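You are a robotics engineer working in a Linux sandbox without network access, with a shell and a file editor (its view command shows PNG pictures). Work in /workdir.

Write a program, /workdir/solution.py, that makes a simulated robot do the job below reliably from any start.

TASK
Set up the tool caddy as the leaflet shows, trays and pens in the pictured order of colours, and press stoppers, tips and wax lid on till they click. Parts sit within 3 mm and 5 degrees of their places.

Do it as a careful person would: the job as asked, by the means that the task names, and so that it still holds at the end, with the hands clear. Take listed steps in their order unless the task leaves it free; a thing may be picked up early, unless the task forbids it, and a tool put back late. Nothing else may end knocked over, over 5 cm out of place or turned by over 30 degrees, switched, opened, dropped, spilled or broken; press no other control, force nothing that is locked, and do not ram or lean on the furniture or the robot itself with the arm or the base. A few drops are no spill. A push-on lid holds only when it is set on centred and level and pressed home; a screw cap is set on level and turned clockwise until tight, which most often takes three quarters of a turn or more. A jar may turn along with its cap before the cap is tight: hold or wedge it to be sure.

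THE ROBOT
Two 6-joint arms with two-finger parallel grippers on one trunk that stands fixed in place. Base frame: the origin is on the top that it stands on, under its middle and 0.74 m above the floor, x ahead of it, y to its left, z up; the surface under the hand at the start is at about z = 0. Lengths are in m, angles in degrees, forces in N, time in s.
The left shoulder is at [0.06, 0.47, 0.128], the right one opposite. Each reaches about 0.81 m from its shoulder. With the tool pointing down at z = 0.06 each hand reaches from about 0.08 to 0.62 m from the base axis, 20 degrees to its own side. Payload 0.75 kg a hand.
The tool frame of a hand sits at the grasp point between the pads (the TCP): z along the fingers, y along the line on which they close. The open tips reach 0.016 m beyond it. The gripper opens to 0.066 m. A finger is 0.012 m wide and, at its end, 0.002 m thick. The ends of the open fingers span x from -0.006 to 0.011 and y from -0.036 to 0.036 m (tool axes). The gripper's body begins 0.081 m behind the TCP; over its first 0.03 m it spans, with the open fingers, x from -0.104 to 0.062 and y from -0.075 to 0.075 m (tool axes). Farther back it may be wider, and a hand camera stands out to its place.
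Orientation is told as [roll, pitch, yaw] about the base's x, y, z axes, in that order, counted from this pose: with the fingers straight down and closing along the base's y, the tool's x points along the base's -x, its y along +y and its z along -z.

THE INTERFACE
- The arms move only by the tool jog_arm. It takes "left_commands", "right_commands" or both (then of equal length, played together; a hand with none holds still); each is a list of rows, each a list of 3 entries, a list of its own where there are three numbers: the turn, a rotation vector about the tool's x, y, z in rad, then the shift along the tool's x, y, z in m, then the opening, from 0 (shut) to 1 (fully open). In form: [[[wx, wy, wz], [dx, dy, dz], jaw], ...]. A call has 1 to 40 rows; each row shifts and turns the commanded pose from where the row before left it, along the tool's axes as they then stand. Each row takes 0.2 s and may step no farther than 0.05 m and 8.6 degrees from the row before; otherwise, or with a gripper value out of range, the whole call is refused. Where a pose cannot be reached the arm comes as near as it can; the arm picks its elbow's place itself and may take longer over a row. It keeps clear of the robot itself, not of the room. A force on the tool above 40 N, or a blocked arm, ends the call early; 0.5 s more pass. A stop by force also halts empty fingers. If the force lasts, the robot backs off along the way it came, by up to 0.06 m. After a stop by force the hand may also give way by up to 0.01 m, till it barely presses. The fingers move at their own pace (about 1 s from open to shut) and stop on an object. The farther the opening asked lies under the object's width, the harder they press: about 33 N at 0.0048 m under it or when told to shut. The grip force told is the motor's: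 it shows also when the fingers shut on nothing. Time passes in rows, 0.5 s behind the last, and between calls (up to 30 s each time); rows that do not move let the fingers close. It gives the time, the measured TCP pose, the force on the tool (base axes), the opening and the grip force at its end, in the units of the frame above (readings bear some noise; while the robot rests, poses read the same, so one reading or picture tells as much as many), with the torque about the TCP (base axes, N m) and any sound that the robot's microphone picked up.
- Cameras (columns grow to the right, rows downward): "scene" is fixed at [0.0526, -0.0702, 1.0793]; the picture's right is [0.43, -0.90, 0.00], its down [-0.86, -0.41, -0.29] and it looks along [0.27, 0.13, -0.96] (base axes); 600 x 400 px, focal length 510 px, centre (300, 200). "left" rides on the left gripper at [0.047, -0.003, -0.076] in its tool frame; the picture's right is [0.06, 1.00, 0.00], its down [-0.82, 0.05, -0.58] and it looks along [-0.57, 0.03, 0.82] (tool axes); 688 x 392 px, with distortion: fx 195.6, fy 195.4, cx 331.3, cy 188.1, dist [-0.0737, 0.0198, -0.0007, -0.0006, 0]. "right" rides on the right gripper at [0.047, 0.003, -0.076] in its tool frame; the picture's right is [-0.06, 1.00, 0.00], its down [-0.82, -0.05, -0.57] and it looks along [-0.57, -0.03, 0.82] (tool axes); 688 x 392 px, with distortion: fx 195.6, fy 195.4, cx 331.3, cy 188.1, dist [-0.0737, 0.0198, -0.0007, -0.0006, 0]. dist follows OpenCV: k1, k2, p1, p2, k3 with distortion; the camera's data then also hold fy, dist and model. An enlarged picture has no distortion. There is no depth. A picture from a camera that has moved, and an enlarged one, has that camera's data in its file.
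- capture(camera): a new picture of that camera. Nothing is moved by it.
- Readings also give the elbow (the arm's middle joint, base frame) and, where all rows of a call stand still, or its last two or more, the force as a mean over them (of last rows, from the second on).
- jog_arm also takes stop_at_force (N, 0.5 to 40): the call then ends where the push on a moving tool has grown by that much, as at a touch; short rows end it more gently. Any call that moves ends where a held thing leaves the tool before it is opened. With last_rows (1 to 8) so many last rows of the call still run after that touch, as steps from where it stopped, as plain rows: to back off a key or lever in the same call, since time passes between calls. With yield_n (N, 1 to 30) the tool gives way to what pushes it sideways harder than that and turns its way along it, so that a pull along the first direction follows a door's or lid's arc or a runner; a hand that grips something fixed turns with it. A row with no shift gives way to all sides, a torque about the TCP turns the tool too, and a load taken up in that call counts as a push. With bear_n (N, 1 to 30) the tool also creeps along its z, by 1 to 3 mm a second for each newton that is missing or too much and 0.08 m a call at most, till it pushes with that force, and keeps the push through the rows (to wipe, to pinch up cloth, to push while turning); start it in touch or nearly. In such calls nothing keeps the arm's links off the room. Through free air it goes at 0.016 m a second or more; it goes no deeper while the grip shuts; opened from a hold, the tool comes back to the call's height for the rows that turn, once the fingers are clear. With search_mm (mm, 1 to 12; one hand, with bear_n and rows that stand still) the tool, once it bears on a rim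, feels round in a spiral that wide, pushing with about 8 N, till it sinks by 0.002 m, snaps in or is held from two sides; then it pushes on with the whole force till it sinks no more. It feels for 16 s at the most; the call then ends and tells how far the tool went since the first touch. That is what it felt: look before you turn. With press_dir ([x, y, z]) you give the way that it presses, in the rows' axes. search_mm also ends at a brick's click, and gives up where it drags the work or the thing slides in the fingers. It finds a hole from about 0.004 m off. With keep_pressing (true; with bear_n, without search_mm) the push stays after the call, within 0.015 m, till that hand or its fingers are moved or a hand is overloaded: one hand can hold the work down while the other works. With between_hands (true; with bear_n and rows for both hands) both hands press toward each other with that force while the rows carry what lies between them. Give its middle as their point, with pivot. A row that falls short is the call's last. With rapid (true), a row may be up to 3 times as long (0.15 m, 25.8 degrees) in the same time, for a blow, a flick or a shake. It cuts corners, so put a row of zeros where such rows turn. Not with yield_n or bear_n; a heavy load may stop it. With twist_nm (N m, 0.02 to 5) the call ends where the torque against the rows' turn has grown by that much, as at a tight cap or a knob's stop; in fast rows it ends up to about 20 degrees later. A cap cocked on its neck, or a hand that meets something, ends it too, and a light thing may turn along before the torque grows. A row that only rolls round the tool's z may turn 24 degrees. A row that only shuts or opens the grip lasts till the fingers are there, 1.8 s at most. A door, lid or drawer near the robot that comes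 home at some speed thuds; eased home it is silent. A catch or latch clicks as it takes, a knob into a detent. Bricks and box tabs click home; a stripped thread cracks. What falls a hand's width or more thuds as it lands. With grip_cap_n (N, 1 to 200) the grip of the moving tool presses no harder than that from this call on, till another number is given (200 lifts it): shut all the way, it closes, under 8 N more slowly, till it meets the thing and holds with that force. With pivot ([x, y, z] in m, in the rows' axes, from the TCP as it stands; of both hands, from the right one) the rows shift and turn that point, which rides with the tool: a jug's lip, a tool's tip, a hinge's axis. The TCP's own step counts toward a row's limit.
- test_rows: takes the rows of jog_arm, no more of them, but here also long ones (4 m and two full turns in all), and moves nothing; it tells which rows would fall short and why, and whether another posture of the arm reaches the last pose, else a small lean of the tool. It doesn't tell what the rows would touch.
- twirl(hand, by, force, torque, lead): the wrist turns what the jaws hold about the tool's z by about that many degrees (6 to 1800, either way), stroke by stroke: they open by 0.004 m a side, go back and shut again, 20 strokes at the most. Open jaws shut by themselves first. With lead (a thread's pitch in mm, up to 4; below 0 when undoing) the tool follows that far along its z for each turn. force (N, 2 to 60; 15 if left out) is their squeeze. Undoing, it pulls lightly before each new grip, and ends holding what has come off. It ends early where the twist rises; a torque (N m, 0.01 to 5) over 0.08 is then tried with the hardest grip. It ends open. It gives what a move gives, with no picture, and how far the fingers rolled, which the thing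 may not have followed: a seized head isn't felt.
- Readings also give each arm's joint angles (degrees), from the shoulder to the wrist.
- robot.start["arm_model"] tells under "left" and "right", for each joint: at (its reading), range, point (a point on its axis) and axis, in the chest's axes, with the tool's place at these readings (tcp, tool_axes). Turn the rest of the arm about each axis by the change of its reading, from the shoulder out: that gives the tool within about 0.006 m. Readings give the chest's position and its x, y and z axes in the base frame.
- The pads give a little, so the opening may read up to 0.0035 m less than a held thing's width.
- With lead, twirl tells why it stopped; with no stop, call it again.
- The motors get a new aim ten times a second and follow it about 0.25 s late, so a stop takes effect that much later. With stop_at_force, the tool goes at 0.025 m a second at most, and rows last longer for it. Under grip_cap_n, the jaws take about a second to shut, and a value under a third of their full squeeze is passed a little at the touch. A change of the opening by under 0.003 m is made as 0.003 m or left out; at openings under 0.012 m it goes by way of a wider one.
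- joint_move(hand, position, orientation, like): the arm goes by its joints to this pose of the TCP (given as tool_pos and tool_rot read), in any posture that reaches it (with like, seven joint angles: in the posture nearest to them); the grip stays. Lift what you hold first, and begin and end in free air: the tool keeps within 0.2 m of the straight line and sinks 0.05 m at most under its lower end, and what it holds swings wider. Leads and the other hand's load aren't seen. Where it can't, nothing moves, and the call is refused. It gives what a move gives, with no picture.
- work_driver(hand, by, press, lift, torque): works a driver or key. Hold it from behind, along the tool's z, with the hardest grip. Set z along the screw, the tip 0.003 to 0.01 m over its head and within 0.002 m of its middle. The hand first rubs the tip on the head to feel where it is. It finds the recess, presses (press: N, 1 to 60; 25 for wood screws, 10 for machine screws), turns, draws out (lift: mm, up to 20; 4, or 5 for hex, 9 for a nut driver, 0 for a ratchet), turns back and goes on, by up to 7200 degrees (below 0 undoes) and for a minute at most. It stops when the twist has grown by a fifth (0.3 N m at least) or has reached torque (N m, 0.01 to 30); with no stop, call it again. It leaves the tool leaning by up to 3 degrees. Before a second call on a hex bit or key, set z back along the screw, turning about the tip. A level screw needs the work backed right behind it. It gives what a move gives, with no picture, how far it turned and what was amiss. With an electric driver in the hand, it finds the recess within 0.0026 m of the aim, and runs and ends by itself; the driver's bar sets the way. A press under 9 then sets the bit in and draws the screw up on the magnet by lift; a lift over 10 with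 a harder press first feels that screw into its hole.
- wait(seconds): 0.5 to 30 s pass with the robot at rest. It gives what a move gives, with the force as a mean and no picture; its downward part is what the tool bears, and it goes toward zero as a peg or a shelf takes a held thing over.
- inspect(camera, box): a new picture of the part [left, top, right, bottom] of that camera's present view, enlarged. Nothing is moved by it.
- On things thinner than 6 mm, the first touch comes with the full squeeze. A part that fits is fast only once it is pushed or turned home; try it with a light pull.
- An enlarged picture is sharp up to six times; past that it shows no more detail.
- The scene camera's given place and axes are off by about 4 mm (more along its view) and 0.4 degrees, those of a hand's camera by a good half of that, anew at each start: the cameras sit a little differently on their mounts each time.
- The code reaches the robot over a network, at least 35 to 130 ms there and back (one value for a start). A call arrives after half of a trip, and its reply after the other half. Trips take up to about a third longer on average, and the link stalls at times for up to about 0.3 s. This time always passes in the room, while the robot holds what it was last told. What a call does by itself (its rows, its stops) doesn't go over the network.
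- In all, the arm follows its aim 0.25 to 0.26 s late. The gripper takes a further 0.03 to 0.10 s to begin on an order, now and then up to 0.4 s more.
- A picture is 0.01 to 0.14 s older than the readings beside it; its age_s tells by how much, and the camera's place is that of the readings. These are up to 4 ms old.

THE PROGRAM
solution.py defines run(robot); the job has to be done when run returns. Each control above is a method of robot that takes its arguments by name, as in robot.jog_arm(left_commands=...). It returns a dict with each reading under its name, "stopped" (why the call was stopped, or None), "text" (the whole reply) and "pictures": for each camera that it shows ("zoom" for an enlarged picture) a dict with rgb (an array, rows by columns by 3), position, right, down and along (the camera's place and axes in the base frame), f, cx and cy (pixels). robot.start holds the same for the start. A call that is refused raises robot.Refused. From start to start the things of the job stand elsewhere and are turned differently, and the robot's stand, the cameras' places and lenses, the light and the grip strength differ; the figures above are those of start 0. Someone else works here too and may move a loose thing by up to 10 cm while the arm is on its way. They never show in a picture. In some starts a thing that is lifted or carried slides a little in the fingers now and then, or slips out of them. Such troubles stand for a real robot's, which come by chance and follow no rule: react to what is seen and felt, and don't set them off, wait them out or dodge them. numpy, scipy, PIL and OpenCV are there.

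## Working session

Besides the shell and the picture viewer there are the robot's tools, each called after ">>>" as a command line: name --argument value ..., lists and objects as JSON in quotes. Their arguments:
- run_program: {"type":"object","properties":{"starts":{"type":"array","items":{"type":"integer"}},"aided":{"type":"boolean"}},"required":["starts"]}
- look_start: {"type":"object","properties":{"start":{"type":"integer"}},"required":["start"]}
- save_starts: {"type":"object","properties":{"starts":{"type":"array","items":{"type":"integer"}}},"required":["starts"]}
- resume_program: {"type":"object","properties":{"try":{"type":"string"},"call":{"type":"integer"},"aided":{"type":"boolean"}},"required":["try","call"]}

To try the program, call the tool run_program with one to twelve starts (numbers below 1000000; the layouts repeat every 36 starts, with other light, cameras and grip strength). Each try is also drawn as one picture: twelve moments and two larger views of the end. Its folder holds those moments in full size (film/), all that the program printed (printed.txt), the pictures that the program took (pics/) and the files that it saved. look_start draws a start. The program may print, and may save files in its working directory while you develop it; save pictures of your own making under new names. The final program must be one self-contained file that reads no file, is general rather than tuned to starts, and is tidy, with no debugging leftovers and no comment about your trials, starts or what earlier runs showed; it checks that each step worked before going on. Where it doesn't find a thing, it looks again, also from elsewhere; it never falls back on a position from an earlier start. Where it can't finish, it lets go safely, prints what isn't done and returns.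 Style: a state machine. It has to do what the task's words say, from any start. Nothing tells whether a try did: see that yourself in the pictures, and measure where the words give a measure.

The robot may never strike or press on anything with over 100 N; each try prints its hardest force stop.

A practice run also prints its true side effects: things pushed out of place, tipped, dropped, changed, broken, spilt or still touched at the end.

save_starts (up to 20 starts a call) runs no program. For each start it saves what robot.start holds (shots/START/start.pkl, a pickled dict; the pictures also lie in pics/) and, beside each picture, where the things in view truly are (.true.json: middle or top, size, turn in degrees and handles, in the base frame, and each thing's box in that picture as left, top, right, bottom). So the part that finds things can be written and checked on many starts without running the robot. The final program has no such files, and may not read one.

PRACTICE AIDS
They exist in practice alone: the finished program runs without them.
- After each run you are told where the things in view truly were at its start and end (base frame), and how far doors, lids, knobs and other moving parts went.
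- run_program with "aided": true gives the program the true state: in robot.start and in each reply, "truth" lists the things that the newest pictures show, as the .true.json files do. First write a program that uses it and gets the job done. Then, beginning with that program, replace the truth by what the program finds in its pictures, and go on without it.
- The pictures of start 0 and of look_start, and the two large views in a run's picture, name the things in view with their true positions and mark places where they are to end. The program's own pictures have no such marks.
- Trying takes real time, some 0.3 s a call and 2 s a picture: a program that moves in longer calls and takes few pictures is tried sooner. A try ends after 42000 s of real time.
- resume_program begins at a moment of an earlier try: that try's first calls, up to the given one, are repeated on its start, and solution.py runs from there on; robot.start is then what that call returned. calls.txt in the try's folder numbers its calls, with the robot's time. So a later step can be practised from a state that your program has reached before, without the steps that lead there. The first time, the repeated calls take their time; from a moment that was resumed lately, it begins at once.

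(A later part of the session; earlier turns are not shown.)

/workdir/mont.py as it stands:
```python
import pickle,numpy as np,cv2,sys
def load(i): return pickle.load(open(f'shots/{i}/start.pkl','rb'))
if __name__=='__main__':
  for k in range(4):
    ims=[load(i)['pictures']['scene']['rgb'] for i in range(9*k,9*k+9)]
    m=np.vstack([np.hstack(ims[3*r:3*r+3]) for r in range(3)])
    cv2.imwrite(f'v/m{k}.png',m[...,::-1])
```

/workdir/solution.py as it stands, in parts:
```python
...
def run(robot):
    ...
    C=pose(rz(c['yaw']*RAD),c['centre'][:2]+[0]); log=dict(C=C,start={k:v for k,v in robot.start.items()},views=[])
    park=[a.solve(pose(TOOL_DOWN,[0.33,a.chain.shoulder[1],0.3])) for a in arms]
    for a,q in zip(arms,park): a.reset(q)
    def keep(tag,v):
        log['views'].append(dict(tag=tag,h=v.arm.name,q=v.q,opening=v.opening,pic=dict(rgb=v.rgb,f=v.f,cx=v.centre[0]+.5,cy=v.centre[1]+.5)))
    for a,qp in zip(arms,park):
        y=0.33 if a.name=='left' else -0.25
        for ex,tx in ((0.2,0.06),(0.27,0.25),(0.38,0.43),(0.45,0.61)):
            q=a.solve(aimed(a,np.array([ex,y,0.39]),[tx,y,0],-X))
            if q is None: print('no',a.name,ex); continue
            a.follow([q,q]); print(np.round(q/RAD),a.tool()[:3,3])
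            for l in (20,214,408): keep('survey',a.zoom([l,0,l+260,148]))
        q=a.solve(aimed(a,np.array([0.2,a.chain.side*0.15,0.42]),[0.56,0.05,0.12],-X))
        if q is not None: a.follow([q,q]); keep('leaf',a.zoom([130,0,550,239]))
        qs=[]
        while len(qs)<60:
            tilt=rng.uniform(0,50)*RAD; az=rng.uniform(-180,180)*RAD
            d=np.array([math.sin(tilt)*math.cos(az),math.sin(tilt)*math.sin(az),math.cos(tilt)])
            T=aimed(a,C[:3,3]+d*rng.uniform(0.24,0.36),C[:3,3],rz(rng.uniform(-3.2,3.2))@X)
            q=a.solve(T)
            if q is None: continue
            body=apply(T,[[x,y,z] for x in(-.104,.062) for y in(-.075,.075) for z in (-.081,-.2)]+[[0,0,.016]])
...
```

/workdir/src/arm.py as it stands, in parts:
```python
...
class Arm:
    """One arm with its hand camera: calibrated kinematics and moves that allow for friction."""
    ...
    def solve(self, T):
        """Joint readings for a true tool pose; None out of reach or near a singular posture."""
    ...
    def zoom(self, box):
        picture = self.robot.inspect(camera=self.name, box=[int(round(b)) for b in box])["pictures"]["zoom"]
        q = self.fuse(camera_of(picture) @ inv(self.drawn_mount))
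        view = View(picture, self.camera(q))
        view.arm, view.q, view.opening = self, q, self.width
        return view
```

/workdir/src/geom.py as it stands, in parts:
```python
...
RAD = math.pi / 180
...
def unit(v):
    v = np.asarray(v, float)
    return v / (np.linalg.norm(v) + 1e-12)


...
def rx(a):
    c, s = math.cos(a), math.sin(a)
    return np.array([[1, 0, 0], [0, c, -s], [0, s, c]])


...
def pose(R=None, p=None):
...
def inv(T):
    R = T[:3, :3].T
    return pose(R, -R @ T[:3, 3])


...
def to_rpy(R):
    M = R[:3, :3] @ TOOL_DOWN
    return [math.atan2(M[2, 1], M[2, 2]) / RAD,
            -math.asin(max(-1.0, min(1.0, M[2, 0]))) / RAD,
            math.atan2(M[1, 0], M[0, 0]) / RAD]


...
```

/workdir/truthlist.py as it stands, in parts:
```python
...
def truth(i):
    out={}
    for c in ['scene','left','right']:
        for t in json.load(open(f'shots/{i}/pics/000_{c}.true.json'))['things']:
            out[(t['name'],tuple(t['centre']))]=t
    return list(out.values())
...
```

View /workdir/start0/pics/000_scene.png

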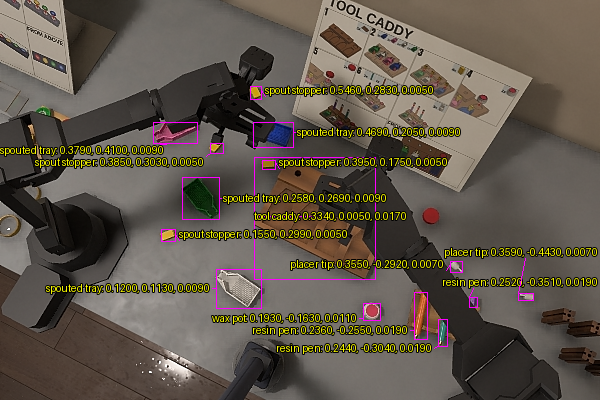

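View /workdir/v/ref.png

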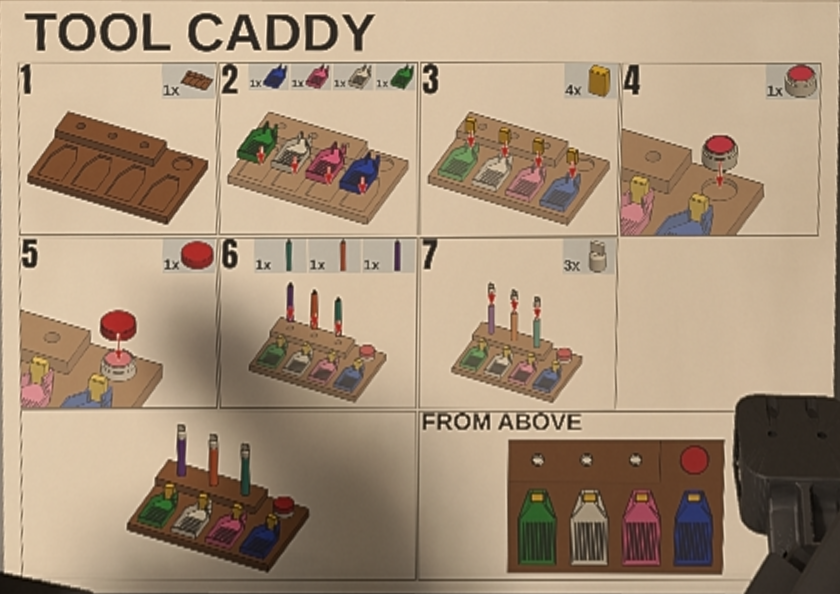

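```bash
cd /workdir && cat dev.py truthlist.py t4.py && python -c "
from truthlist import *
for t in truth(0).values() if isinstance(truth(0),dict) else truth(0): print(t)
"
```

```text
"""development helpers (not part of the final program)"""
import sys,pickle,json,glob,os
sys.path.insert(0,'/workdir/src')
from geom import *
np.set_printoptions(precision=4,suppress=True,linewidth=200)
def campose(p): return pose(np.array([p['right'],p['down'],p['along']]).T,p['position'])
def proj(p,P):
    c=apply(inv(campose(p)),np.atleast_2d(P)); x=c[:,:2]/c[:,2:]
    if 'dist' in p:
        k1,k2,p1,p2,k3=p['dist']; r2=(x**2).sum(1,keepdims=True)
        x=x*(1+k1*r2+k2*r2**2)
    return x*[p['f'],p.get('fy',p['f'])]+[p['cx'],p['cy']]
def sheet(ims,path,cols=3,w=600):
    ims=[cv2.resize(i,(w,int(w*i.shape[0]/i.shape[1])),interpolation=cv2.INTER_AREA if i.shape[1]>w else cv2.INTER_CUBIC) for i in ims]
    h=max(i.shape[0] for i in ims)
    ims=[np.pad(i,((0,h-i.shape[0]),(0,0),(0,0))) for i in ims]
    while len(ims)%cols: ims.append(np.zeros_like(ims[0]))
    cv2.imwrite(path,np.vstack([np.hstack(ims[r:r+cols]) for r in range(0,len(ims),cols)])[...,::-1])
def last_run(k=-1): return sorted(glob.glob('/workdir/runs/*_start*'),key=lambda s:int(os.path.basename(s).split('_')[0]))[k]
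def scatter(x,y,c=None,title='',w=300,h=230,line=False):
    im=np.full((h,w,3),255,np.uint8); x=np.asarray(x,float); y=np.asarray(y,float)
    x0,x1,y0,y1=x.min(),x.max()+1e-9,y.min(),y.max()+1e-9
    f=lambda a,b:(int(35+(a-x0)/(x1-x0)*(w-45)),int(h-20-(b-y0)/(y1-y0)*(h-40)))
    if y0<0<y1: cv2.line(im,f(x0,0),f(x1,0),(190,190,190))
    if x0<0<x1: cv2.line(im,f(0,y0),f(0,y1),(190,190,190))
    cols=[(0,0,220),(220,0,0),(0,150,0),(200,140,0),(150,0,150),(0,150,150)]
    for i in range(len(x)): cv2.circle(im,f(x[i],y[i]),2,cols[int(c[i])%6 if c is not None else 0],-1)
    for t,p in [(title,(60,12)),(f'{y1:.3g}',(0,24)),(f'{y0:.3g}',(0,h-20)),(f'{x0:.3g}',(30,h-4)),(f'{x1:.3g}',(w-45,h-4))]: cv2.putText(im,t,p,0,0.4,(0,0,0))
    return im
import json,glob,numpy as np
from mont import load
def truth(i):
    out={}
    for c in ['scene','left','right']:
        for t in json.load(open(f'shots/{i}/pics/000_{c}.true.json'))['things']:
            out[(t['name'],tuple(t['centre']))]=t
    return list(out.values())
if __name__=='__main__':
  names={}
  for i in range(36):
    T=truth(i); d=load(i)
    c=[t for t in T if t['name']=='tool caddy'][0]
    p=[t for t in T if t['name']=='resin pen']
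    print(i,len(T),'caddy',c['centre'],c['yaw'],'pen',p[0]['centre'] if p else None,p[0]['yaw'] if p else None,'cam',d['pictures']['scene']['position'],d['pictures']['scene']['f'],d['arm_model']['left']['point'][1],d['arm_model']['right']['point'][1])
    for t in T: names.setdefault(t['name'],[]).append(t)
  for n,l in names.items():
    C=np.array([t['centre'] for t in l]);print(n,len(l),C.min(0),C.max(0),set(tuple(t['size']) for t in l),set(t['tilt'] for t in l), set(k for t in l for k in t))
from shapes_dev import *
from t3 import grav
out=pickle.load(open('cal.pkl','rb'))
def hat(v): return np.array([[0,-v[2],v[1]],[v[2],0,-v[0]],[-v[1],v[0],0]])
def solve(D,R,sag=True):
    n=18; sd=np.r_[[.002,.002,.0005,.001,.001,.01],np.tile(np.r_[np.array([1.5,.5,.5,2.5,2,2])*RAD,[.0025]*3,[.25*RAD]*3,np.array([0,.2,.2,.3,.3,0])*RAD*sag+1e-7],2)]
    def pred(x,r):
        i=6+n*(r['h']=='right'); p=x[i:i+n]
        return inv(D['ch'][r['h']].forward(r['q']+p[:6]+p[12:]*r['tau'])@nudged(D['mount'][r['h']],p[6:12]))@nudged(D['C'],x[:6])
    x=np.zeros(len(sd))
    for r in D['res']: r['tau']=grav(D['ch'][r['h']],r['q'])
    for it in range(5):
        H=np.diag(1/sd**2); g=-H@x; chi=[]
        for r in R:
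            e=offset_of(r['obs'],pred(x,r)); J=np.zeros((6,len(x))); i=6+n*(r['h']=='right')
            for k in list(range(6))+list(range(i,i+n)):
                y=x.copy(); y[k]+=1e-5; J[:,k]=(offset_of(r['obs'],pred(y,r))-e)/1e-5
            cov=np.linalg.inv(r['info'])+J[:,i:i+6]@J[:,i:i+6].T*(0.04*RAD)**2
            W=np.linalg.inv(cov); c=e@W@e; chi.append(c); W=W/(1+c/20 if it>1 else 1)
            H+=J.T@W@J; g-=J.T@W@e
        x+=np.linalg.solve(H,g)
    E=np.array([offset_of(r['obs'],pred(x,r)) for r in D['res']])
    return x,np.sqrt(np.diag(np.linalg.inv(H))),E,np.array(chi)
for s,D in out.items():
    for sag in (0,1):
        x,sd,E,chi=solve(D,D['res'],sag)
        print(s,'sag',sag,'rms',(np.sqrt((E**2).mean(0))*np.r_[[1000]*3,[1/RAD]*3]).round(2),'chi',np.percentile(chi,[50,90,100]).round(1),'caddy',(x[:6]*np.r_[[1000]*3,[1/RAD]*3]).round(2))
        for i in (6,24): print('    ',(x[i:i+6]/RAD).round(2),(x[i+6:i+9]*1000).round(1),(x[i+9:i+12]/RAD).round(2),(x[i+12:i+18]/RAD).round(2))
        if sag==0: D['x']=x
    x,sd,E,chi=solve(D,D['res'][::6],0); print('  few views: rms',(np.sqrt((E**2).mean(0))*np.r_[[1000]*3,[1/RAD]*3]).round(2),(sd[6:12]/RAD).round(2),(sd[12:15]*1000).round(2))
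pickle.dump(out,open('cal2.pkl','wb'))
{'name': 'tool caddy', 'centre': [0.334, 0.005, 0.017], 'size': [0.264, 0.166, 0.034], 'yaw': -91.0, 'tilt': 0, 'foot_top_z': [0.0, 0.034], 'box': [285, 58, 478, 170]}
{'name': 'spouted tray', 'centre': [0.258, 0.269, 0.009], 'size': [0.045, 0.092, 0.017], 'yaw': 154.0, 'tilt': 0, 'foot_top_z': [0.0, 0.017], 'box': [527, 33, 610, 93]}
{'name': 'spouted tray', 'centre': [0.12, 0.113, 0.009], 'size': [0.045, 0.092, 0.017], 'yaw': -9.0, 'tilt': 0, 'foot_top_z': [0.0, 0.017]}
{'name': 'spouted tray', 'centre': [0.379, 0.41, 0.009], 'size': [0.045, 0.092, 0.017], 'yaw': 52.0, 'tilt': 0, 'foot_top_z': [0.0, 0.017], 'box': [554, 112, 642, 167]}
{'name': 'spouted tray', 'centre': [0.469, 0.205, 0.009], 'size': [0.045, 0.092, 0.017], 'yaw': 5.0, 'tilt': 0, 'foot_top_z': [0.0, 0.017]}
{'name': 'resin pen', 'centre': [0.252, -0.351, 0.019], 'size': [0.014, 0.014, 0.112], 'yaw': -80.0, 'tilt': 90, 'foot_top_z': [0.011, 0.027], 'box': [93, 21, 166, 115]}
{'name': 'resin pen', 'centre': [0.236, -0.255, 0.019], 'size': [0.014, 0.014, 0.112], 'yaw': -80.0, 'tilt': 90, 'foot_top_z': [0.011, 0.027], 'box': [160, 1, 219, 101]}
{'name': 'resin pen', 'centre': [0.244, -0.304, 0.019], 'size': [0.014, 0.014, 0.112], 'yaw': -80.0, 'tilt': 90, 'foot_top_z': [0.011, 0.027], 'box': [126, 12, 192, 108]}
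{'name': 'wax pot', 'centre': [0.193, -0.163, 0.011], 'size': [0.034, 0.034, 0.021], 'yaw': 42.0, 'tilt': 0, 'foot_top_z': [0.0, 0.021], 'box': [234, -7, 267, 30]}
{'name': 'spout stopper', 'centre': [0.385, 0.303, 0.005], 'size': [0.016, 0.01, 0.028], 'yaw': 79.0, 'tilt': 90, 'foot_top_z': [0.0, 0.01], 'box': [520, 135, 542, 152]}
{'name': 'spout stopper', 'centre': [0.155, 0.299, 0.005], 'size': [0.016, 0.01, 0.028], 'yaw': -133.0, 'tilt': 90, 'foot_top_z': [0.0, 0.01], 'box': [657, -72, 695, -51]}
{'name': 'spout stopper', 'centre': [0.546, 0.283, 0.005], 'size': [0.016, 0.01, 0.028], 'yaw': -39.0, 'tilt': 90, 'foot_top_z': [0.0, 0.01]}
{'name': 'spout stopper', 'centre': [0.395, 0.175, 0.005], 'size': [0.016, 0.01, 0.028], 'yaw': 30.0, 'tilt': 90, 'foot_top_z': [0.0, 0.01], 'box': [453, 142, 472, 152]}
{'name': 'placer tip', 'centre': [0.362, -0.171, 0.007], 'size': [0.014, 0.014, 0.026], 'yaw': 131.0, 'tilt': 90, 'foot_top_z': [0.0, 0.014], 'box': [264, 130, 277, 145]}
{'name': 'placer tip', 'centre': [0.355, -0.292, 0.007], 'size': [0.014, 0.014, 0.026], 'yaw': -114.0, 'tilt': 90, 'foot_top_z': [0.0, 0.014], 'box': [195, 131, 214, 143]}
{'name': 'placer tip', 'centre': [0.359, -0.443, 0.007], 'size': [0.014, 0.014, 0.026], 'yaw': 107.0, 'tilt': 90, 'foot_top_z': [0.0, 0.014], 'box': [120, 138, 137, 148]}
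```

```bash
cd /workdir && cat > t1.py <<'E'
from dev import *
from arm import *
from mont import load
class R: pass
r=R(); r.start=load(0)
def aimed(arm,eye,target,up):
    z=unit(np.asarray(target,float)-eye); x=unit(np.cross(z,up)); R=np.c_[x,np.cross(z,x),z]
    return pose(R@rx(-27*RAD),eye)@inv(arm.mount)
for n in ('left','right'):
    a=Arm(r,n)
    for eye in [(0.2,0.3,0.38),(0.25,0.25,0.38),(0.25,0.2,0.38),(0.3,0.15,0.38),(0.25,0.15,0.35),(0.3,0.05,0.38),(0.25,0.05,0.35)]:
        for up in (Z,-Z):
            e=np.array(eye)*[1,a.chain.side,1]
            T=aimed(a,e,[0.55,0.05,0.1],up); q=a.solve(T)
            print(n,e,up[2],None if q is None else np.round(q/RAD),T[:3,3], np.round(to_rpy(T)))
E
python t1.py; python -c "
import pickle
d=pickle.load(open('/workdir/leaf.pkl','rb')); print(type(d), list(d.items())[:3] if isinstance(d,dict) else d[:3])"; cat t7.py
```

```text
left [ 0.2  -0.3   0.38] 1.0 None [ 0.2381 -0.2628  0.3087] [  -9.   69. -144.]
left [ 0.2  -0.3   0.38] -1.0 None [ 0.2622 -0.2369  0.3711] [  4. -52.  39.]
left [ 0.25 -0.25  0.38] 1.0 None [ 0.2846 -0.2163  0.3052] [  -7.   65. -143.]
left [ 0.25 -0.25  0.38] -1.0 None [ 0.3116 -0.1875  0.365 ] [  4. -48.  40.]
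left [ 0.25 -0.2   0.38] 1.0 None [ 0.2853 -0.1715  0.3034] [  -7.   62. -148.]
left [ 0.25 -0.2   0.38] -1.0 None [ 0.3165 -0.1437  0.3616] [  4. -46.  35.]
left [ 0.3  -0.15  0.38] 1.0 None [ 0.3299 -0.1269  0.2994] [  -5.   57. -148.]
left [ 0.3  -0.15  0.38] -1.0 None [ 0.3659 -0.0964  0.3533] [  3. -40.  34.]
left [ 0.25 -0.15  0.35] 1.0 None [ 0.2891 -0.1247  0.2741] [  -7.   63. -154.]
left [ 0.25 -0.15  0.35] -1.0 None [ 0.3224 -0.101   0.333 ] [  4. -47.  29.]
left [ 0.3  -0.05  0.38] 1.0 None [ 0.3287 -0.0392  0.2964] [  -4.   52. -164.]
left [ 0.3  -0.05  0.38] -1.0 None [ 0.3762 -0.0188  0.3461] [  2. -36.  18.]
left [ 0.25 -0.05  0.35] 1.0 None [ 0.2898 -0.0374  0.2713] [  -6.   60. -168.]
left [ 0.25 -0.05  0.35] -1.0 None [ 0.3315 -0.0221  0.3276] [  3. -43.  14.]
right [0.2  0.3  0.38] 1.0 None [0.2397 0.2703 0.3044] [  7.  65. 153.]
right [0.2  0.3  0.38] -1.0 None [0.2732 0.2491 0.3652] [ -4. -49. -30.]
right [0.25 0.25 0.38] 1.0 None [0.2853 0.2252 0.3006] [  6.  60. 153.]
right [0.25 0.25 0.38] -1.0 None [0.3235 0.2023 0.3578] [ -3. -44. -29.]
right [0.25 0.2  0.38] 1.0 None [0.2856 0.181  0.2991] [  6.  58. 160.]
right [0.25 0.2  0.38] -1.0 None [0.3281 0.1622 0.3548] [ -3. -42. -22.]
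right [0.3  0.15 0.38] 1.0 None [0.3286 0.1374 0.2952] [  4.  52. 164.]
right [0.3  0.15 0.38] -1.0 None [0.378  0.12   0.3454] [ -3. -36. -18.]
right [0.25 0.15 0.35] 1.0 None [0.29   0.1355 0.2702] [  6.  60. 168.]
right [0.25 0.15 0.35] -1.0 None [0.3333 0.1234 0.3271] [ -3. -43. -14.]
right [0.3  0.05 0.38] 1.0 None [0.3281 0.0489 0.2941] [   4.   50. -175.]
right [0.3  0.05 0.38] -1.0 None [0.3822 0.0511 0.3424] [ -2. -33.   4.]
right [0.25 0.05 0.35] 1.0 [  83.   36.   47.  -58.   88. -103.] [0.2904 0.0489 0.2691] [   6.   58. -173.]
right [0.25 0.05 0.35] -1.0 None [0.3368 0.0511 0.3248] [ -3. -42.   5.]
<class 'dict'> [(0, array([[-0.03624726,  0.50700732, -0.86117926,  0.52422627],
       [-0.99931508, -0.01196486,  0.03501729, -0.0332026 ],
       [ 0.00745014,  0.8618587 ,  0.50709375,  0.00642853],
       [ 0.        ,  0.        ,  0.        ,  1.        ]])), (1, array([[-0.04791396,  0.50833262, -0.85982684,  0.50904442],
       [-0.99881048, -0.01658476,  0.04585388, -0.01275976],
       [ 0.009049  ,  0.8610011 ,  0.50852259,  0.01050511],
       [ 0.        ,  0.        ,  0.        ,  1.        ]])), (2, array([[-7.33040468e-04,  4.99814131e-01, -8.66132379e-01,
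         5.23892177e-01],
       [-9.99995476e-01,  2.16041958e-03,  2.09303500e-03,
        -3.89475360e-02],
       [ 2.91733782e-03,  8.66129994e-01,  4.99810286e-01,
         2.33253292e-02],
       [ 0.00000000e+00,  0.00000000e+00,  0.00000000e+00,
         1.00000000e+00]]))]
from shapes_dev import *
from mont import load
from truthlist import truth
v=View(loadpic('runs/004_start13/pics/001_zoom'))
H=cv2.getPerspectiveTransform(np.float32([[11.5,28.5],[572.5,29.5],[543.5,355],[47.5,355]]),np.float32([[0,0],[840,0],[840,594],[0,594]]))
ref=cv2.warpPerspective(v.rgb,H,(840,594),flags=cv2.INTER_CUBIC); cv2.imwrite('v/ref.png',ref[...,::-1])
sift=cv2.SIFT_create(contrastThreshold=0.01)
g=cv2.cvtColor(ref,cv2.COLOR_RGB2GRAY); K=[];D=[]
for sx,sy in ((0.6,0.6),(0.6,0.35),(0.3,0.6)):
    k,d=sift.detectAndCompute(cv2.GaussianBlur(cv2.resize(g,None,fx=sx,fy=sy,interpolation=cv2.INTER_AREA),(0,0),1),None); K+=[(a.pt[0]/sx,a.pt[1]/sy) for a in k]; D.append(d)
K=np.array(K);D=np.vstack(D); ims=[]; out={}
for i in range(36):
    p=load(i)['pictures']['scene']; s=View(p)
    # rectify on a nominal plane first
    R=rz(-np.pi/2)@rx(55*RAD); T=pose(R,[0.52,0,0])
    uu,vv=np.meshgrid(np.arange(1100),np.arange(800)); P=apply(T,np.stack([(uu-550)/1200,(600-vv)/1200,0*uu],-1))
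    uv=s.project(P); im=sample(s.rgb,uv)
    k,d=sift.detectAndCompute(cv2.cvtColor(im,cv2.COLOR_RGB2GRAY),None)
    m=[a for a,b,c,e in cv2.BFMatcher().knnMatch(d,D,k=4) if a.distance<0.8*e.distance]
    A=K[[a.trainIdx for a in m]]; B=np.array([uv[int(k[a.queryIdx].pt[1]),int(k[a.queryIdx].pt[0])] for a in m])
    O=np.c_[(A[:,0]-420)/2000,(594-A[:,1])/2000,0*A[:,0]]
    Km=np.array([[s.f,0,s.centre[0]],[0,s.f,s.centre[1]],[0,0,1]])
    Hh,inl=cv2.findHomography(A,B,cv2.RANSAC,1.5); inl=inl.ravel()>0
    M=inv(s.pose)@T
    ok,rv,tv=cv2.solvePnP(O[inl],B[inl],Km,None,rotvec(M).copy(),M[:3,3].copy(),True)
    W=s.pose@pose(rot(rv),tv.ravel()); out[i]=W
    print(i,inl.sum(),np.round(W[:3,3],3),'yaw',round(heading(W[:3,0])/RAD,1),'lean',round(np.degrees(np.arcsin(W[2,2])),1))
    r=cv2.warpPerspective(s.rgb,Hh,(840,594),flags=cv2.INTER_CUBIC|cv2.WARP_INVERSE_MAP)
    ims.append(cv2.convertScaleAbs(r[60:,:],alpha=1.3))
sheet(ims,'v/a.png',6,300); pickle.dump(out,open('leaf.pkl','wb'))
```

```bash
cd /workdir && sed -i 's/\[1,a.chain.side,1\]/[1,np.sign(a.chain.shoulder[1]),1]/' t1.py && python t1.py
```

```text
left [0.2  0.3  0.38] 1.0 [  71.  -52.  136.  -47.   46. -130.] [0.2393 0.2711 0.3055] [ -7.  65. 136.]
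left [0.2  0.3  0.38] -1.0 [ 56. -35. 108. -17.  62.  19.] [0.2719 0.2495 0.3656] [  4. -49. -41.]
left [0.25 0.25 0.38] 1.0 [  61.  -37.  128.  -40.   39. -136.] [0.2849 0.2259 0.3017] [ -6.  60. 139.]
left [0.25 0.25 0.38] -1.0 [ 52. -21.  97. -15.  62.  17.] [0.3222 0.2026 0.3583] [  3. -44. -38.]
left [0.25 0.2  0.38] 1.0 [  71.  -26.  119.  -51.   50. -118.] [0.2851 0.1817 0.3002] [ -5.  58. 147.]
left [0.25 0.2  0.38] -1.0 [ 59. -12.  88. -23.  68.  31.] [0.3268 0.1623 0.3553] [  3. -42. -31.]
left [0.3  0.15 0.38] 1.0 [  66.  -11.  104.  -43.   53. -123.] [0.3282 0.138  0.2964] [ -4.  52. 153.]
left [0.3  0.15 0.38] -1.0 [ 56.   5.  69. -20.  77.  30.] [0.3767 0.12   0.3461] [  2. -36. -26.]
left [0.25 0.15 0.35] 1.0 [ 77. -13. 115. -62.  57. -99.] [0.2894 0.1362 0.2713] [ -6.  60. 155.]
left [0.25 0.15 0.35] -1.0 [ 65.  -4.  86. -32.  68.  47.] [0.332  0.1234 0.3276] [  3. -43. -23.]
left [0.3  0.05 0.38] 1.0 [  75.   15.   71.  -48.   81. -107.] [0.3275 0.0493 0.2953] [ -4.  50. 175.]
left [0.3  0.05 0.38] -1.0 None [0.381  0.0507 0.3431] [  2. -33.  -4.]
left [0.25 0.05 0.35] 1.0 [ 82.  13.  83. -59.  80. -92.] [0.2897 0.0493 0.2703] [ -6.  58. 173.]
left [0.25 0.05 0.35] -1.0 [ 71.  19.  55. -39.  90.  62.] [0.3356 0.0507 0.3254] [  3. -42.  -5.]
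right [ 0.2  -0.3   0.38] 1.0 [  58.  -54.  139.  -25.   30. -157.] [ 0.2391 -0.2624  0.3077] [   9.   68. -125.]
right [ 0.2  -0.3   0.38] -1.0 [ 53. -37. 110.  -8.  56.   6.] [ 0.2628 -0.2356  0.3708] [ -5. -52.  51.]
right [ 0.25 -0.25  0.38] 1.0 [  52.  -39.  131.  -16.   24. -166.] [ 0.2855 -0.216   0.3041] [   7.   65. -127.]
right [ 0.25 -0.25  0.38] -1.0 [ 51. -23.  99.  -5.  55.   3.] [ 0.3122 -0.1862  0.3646] [ -4. -48.  50.]
right [ 0.25 -0.2   0.38] 1.0 [  64.  -29.  124.  -43.   32. -134.] [ 0.2862 -0.1713  0.3023] [   7.   62. -133.]
right [ 0.25 -0.2   0.38] -1.0 [ 58. -14.  91. -15.  59.  17.] [ 0.3172 -0.1426  0.3612] [ -4. -46.  45.]
right [ 0.3  -0.15  0.38] 1.0 [  60.  -15.  111.  -32.   34. -144.] [ 0.3307 -0.1268  0.2982] [   5.   57. -135.]
right [ 0.3  -0.15  0.38] -1.0 [ 55.   2.  73. -12.  66.  14.] [ 0.3666 -0.0953  0.3528] [ -3. -41.  43.]
right [ 0.25 -0.15  0.35] 1.0 [  72.  -17.  121.  -64.   38. -106.] [ 0.29   -0.1246  0.273 ] [   7.   63. -139.]
right [ 0.25 -0.15  0.35] -1.0 [ 64.  -7.  90. -26.  57.  33.] [ 0.3232 -0.0999  0.3326] [ -4. -47.  39.]
right [ 0.3  -0.05  0.38] 1.0 [  72.    6.   84.  -45.   59. -121.] [ 0.3294 -0.0394  0.2952] [   4.   52. -153.]
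right [ 0.3  -0.05  0.38] -1.0 [ 63.  29.  32. -23.  91.  32.] [ 0.3771 -0.018   0.3454] [ -3. -36.  26.]
right [ 0.25 -0.05  0.35] 1.0 [ 80.   5.  94. -61.  61. -99.] [ 0.2906 -0.0376  0.2702] [   6.   60. -155.]
right [ 0.25 -0.05  0.35] -1.0 [ 71.  16.  61. -34.  76.  49.] [ 0.3326 -0.0213  0.3271] [ -3. -43.  23.]
```

```bash
cd /workdir && python - <<'E'
s=open('solution.py').read()
s=s.replace("[tx,y,0],-X))","[tx,y,0],X))")
s=s.replace("q=a.solve(aimed(a,np.array([0.2,a.chain.side*0.15,0.42]),[0.56,0.05,0.12],-X))","q=a.solve(aimed(a,np.array([0.25,-a.chain.side*0.17,0.40]),[0.56,0.05,0.10],Z))")
s=s.replace("a.zoom([130,0,550,239])","a.zoom([150,0,510,205])")
open('solution.py','w').write(s)
E
```

```text
(no output)
```

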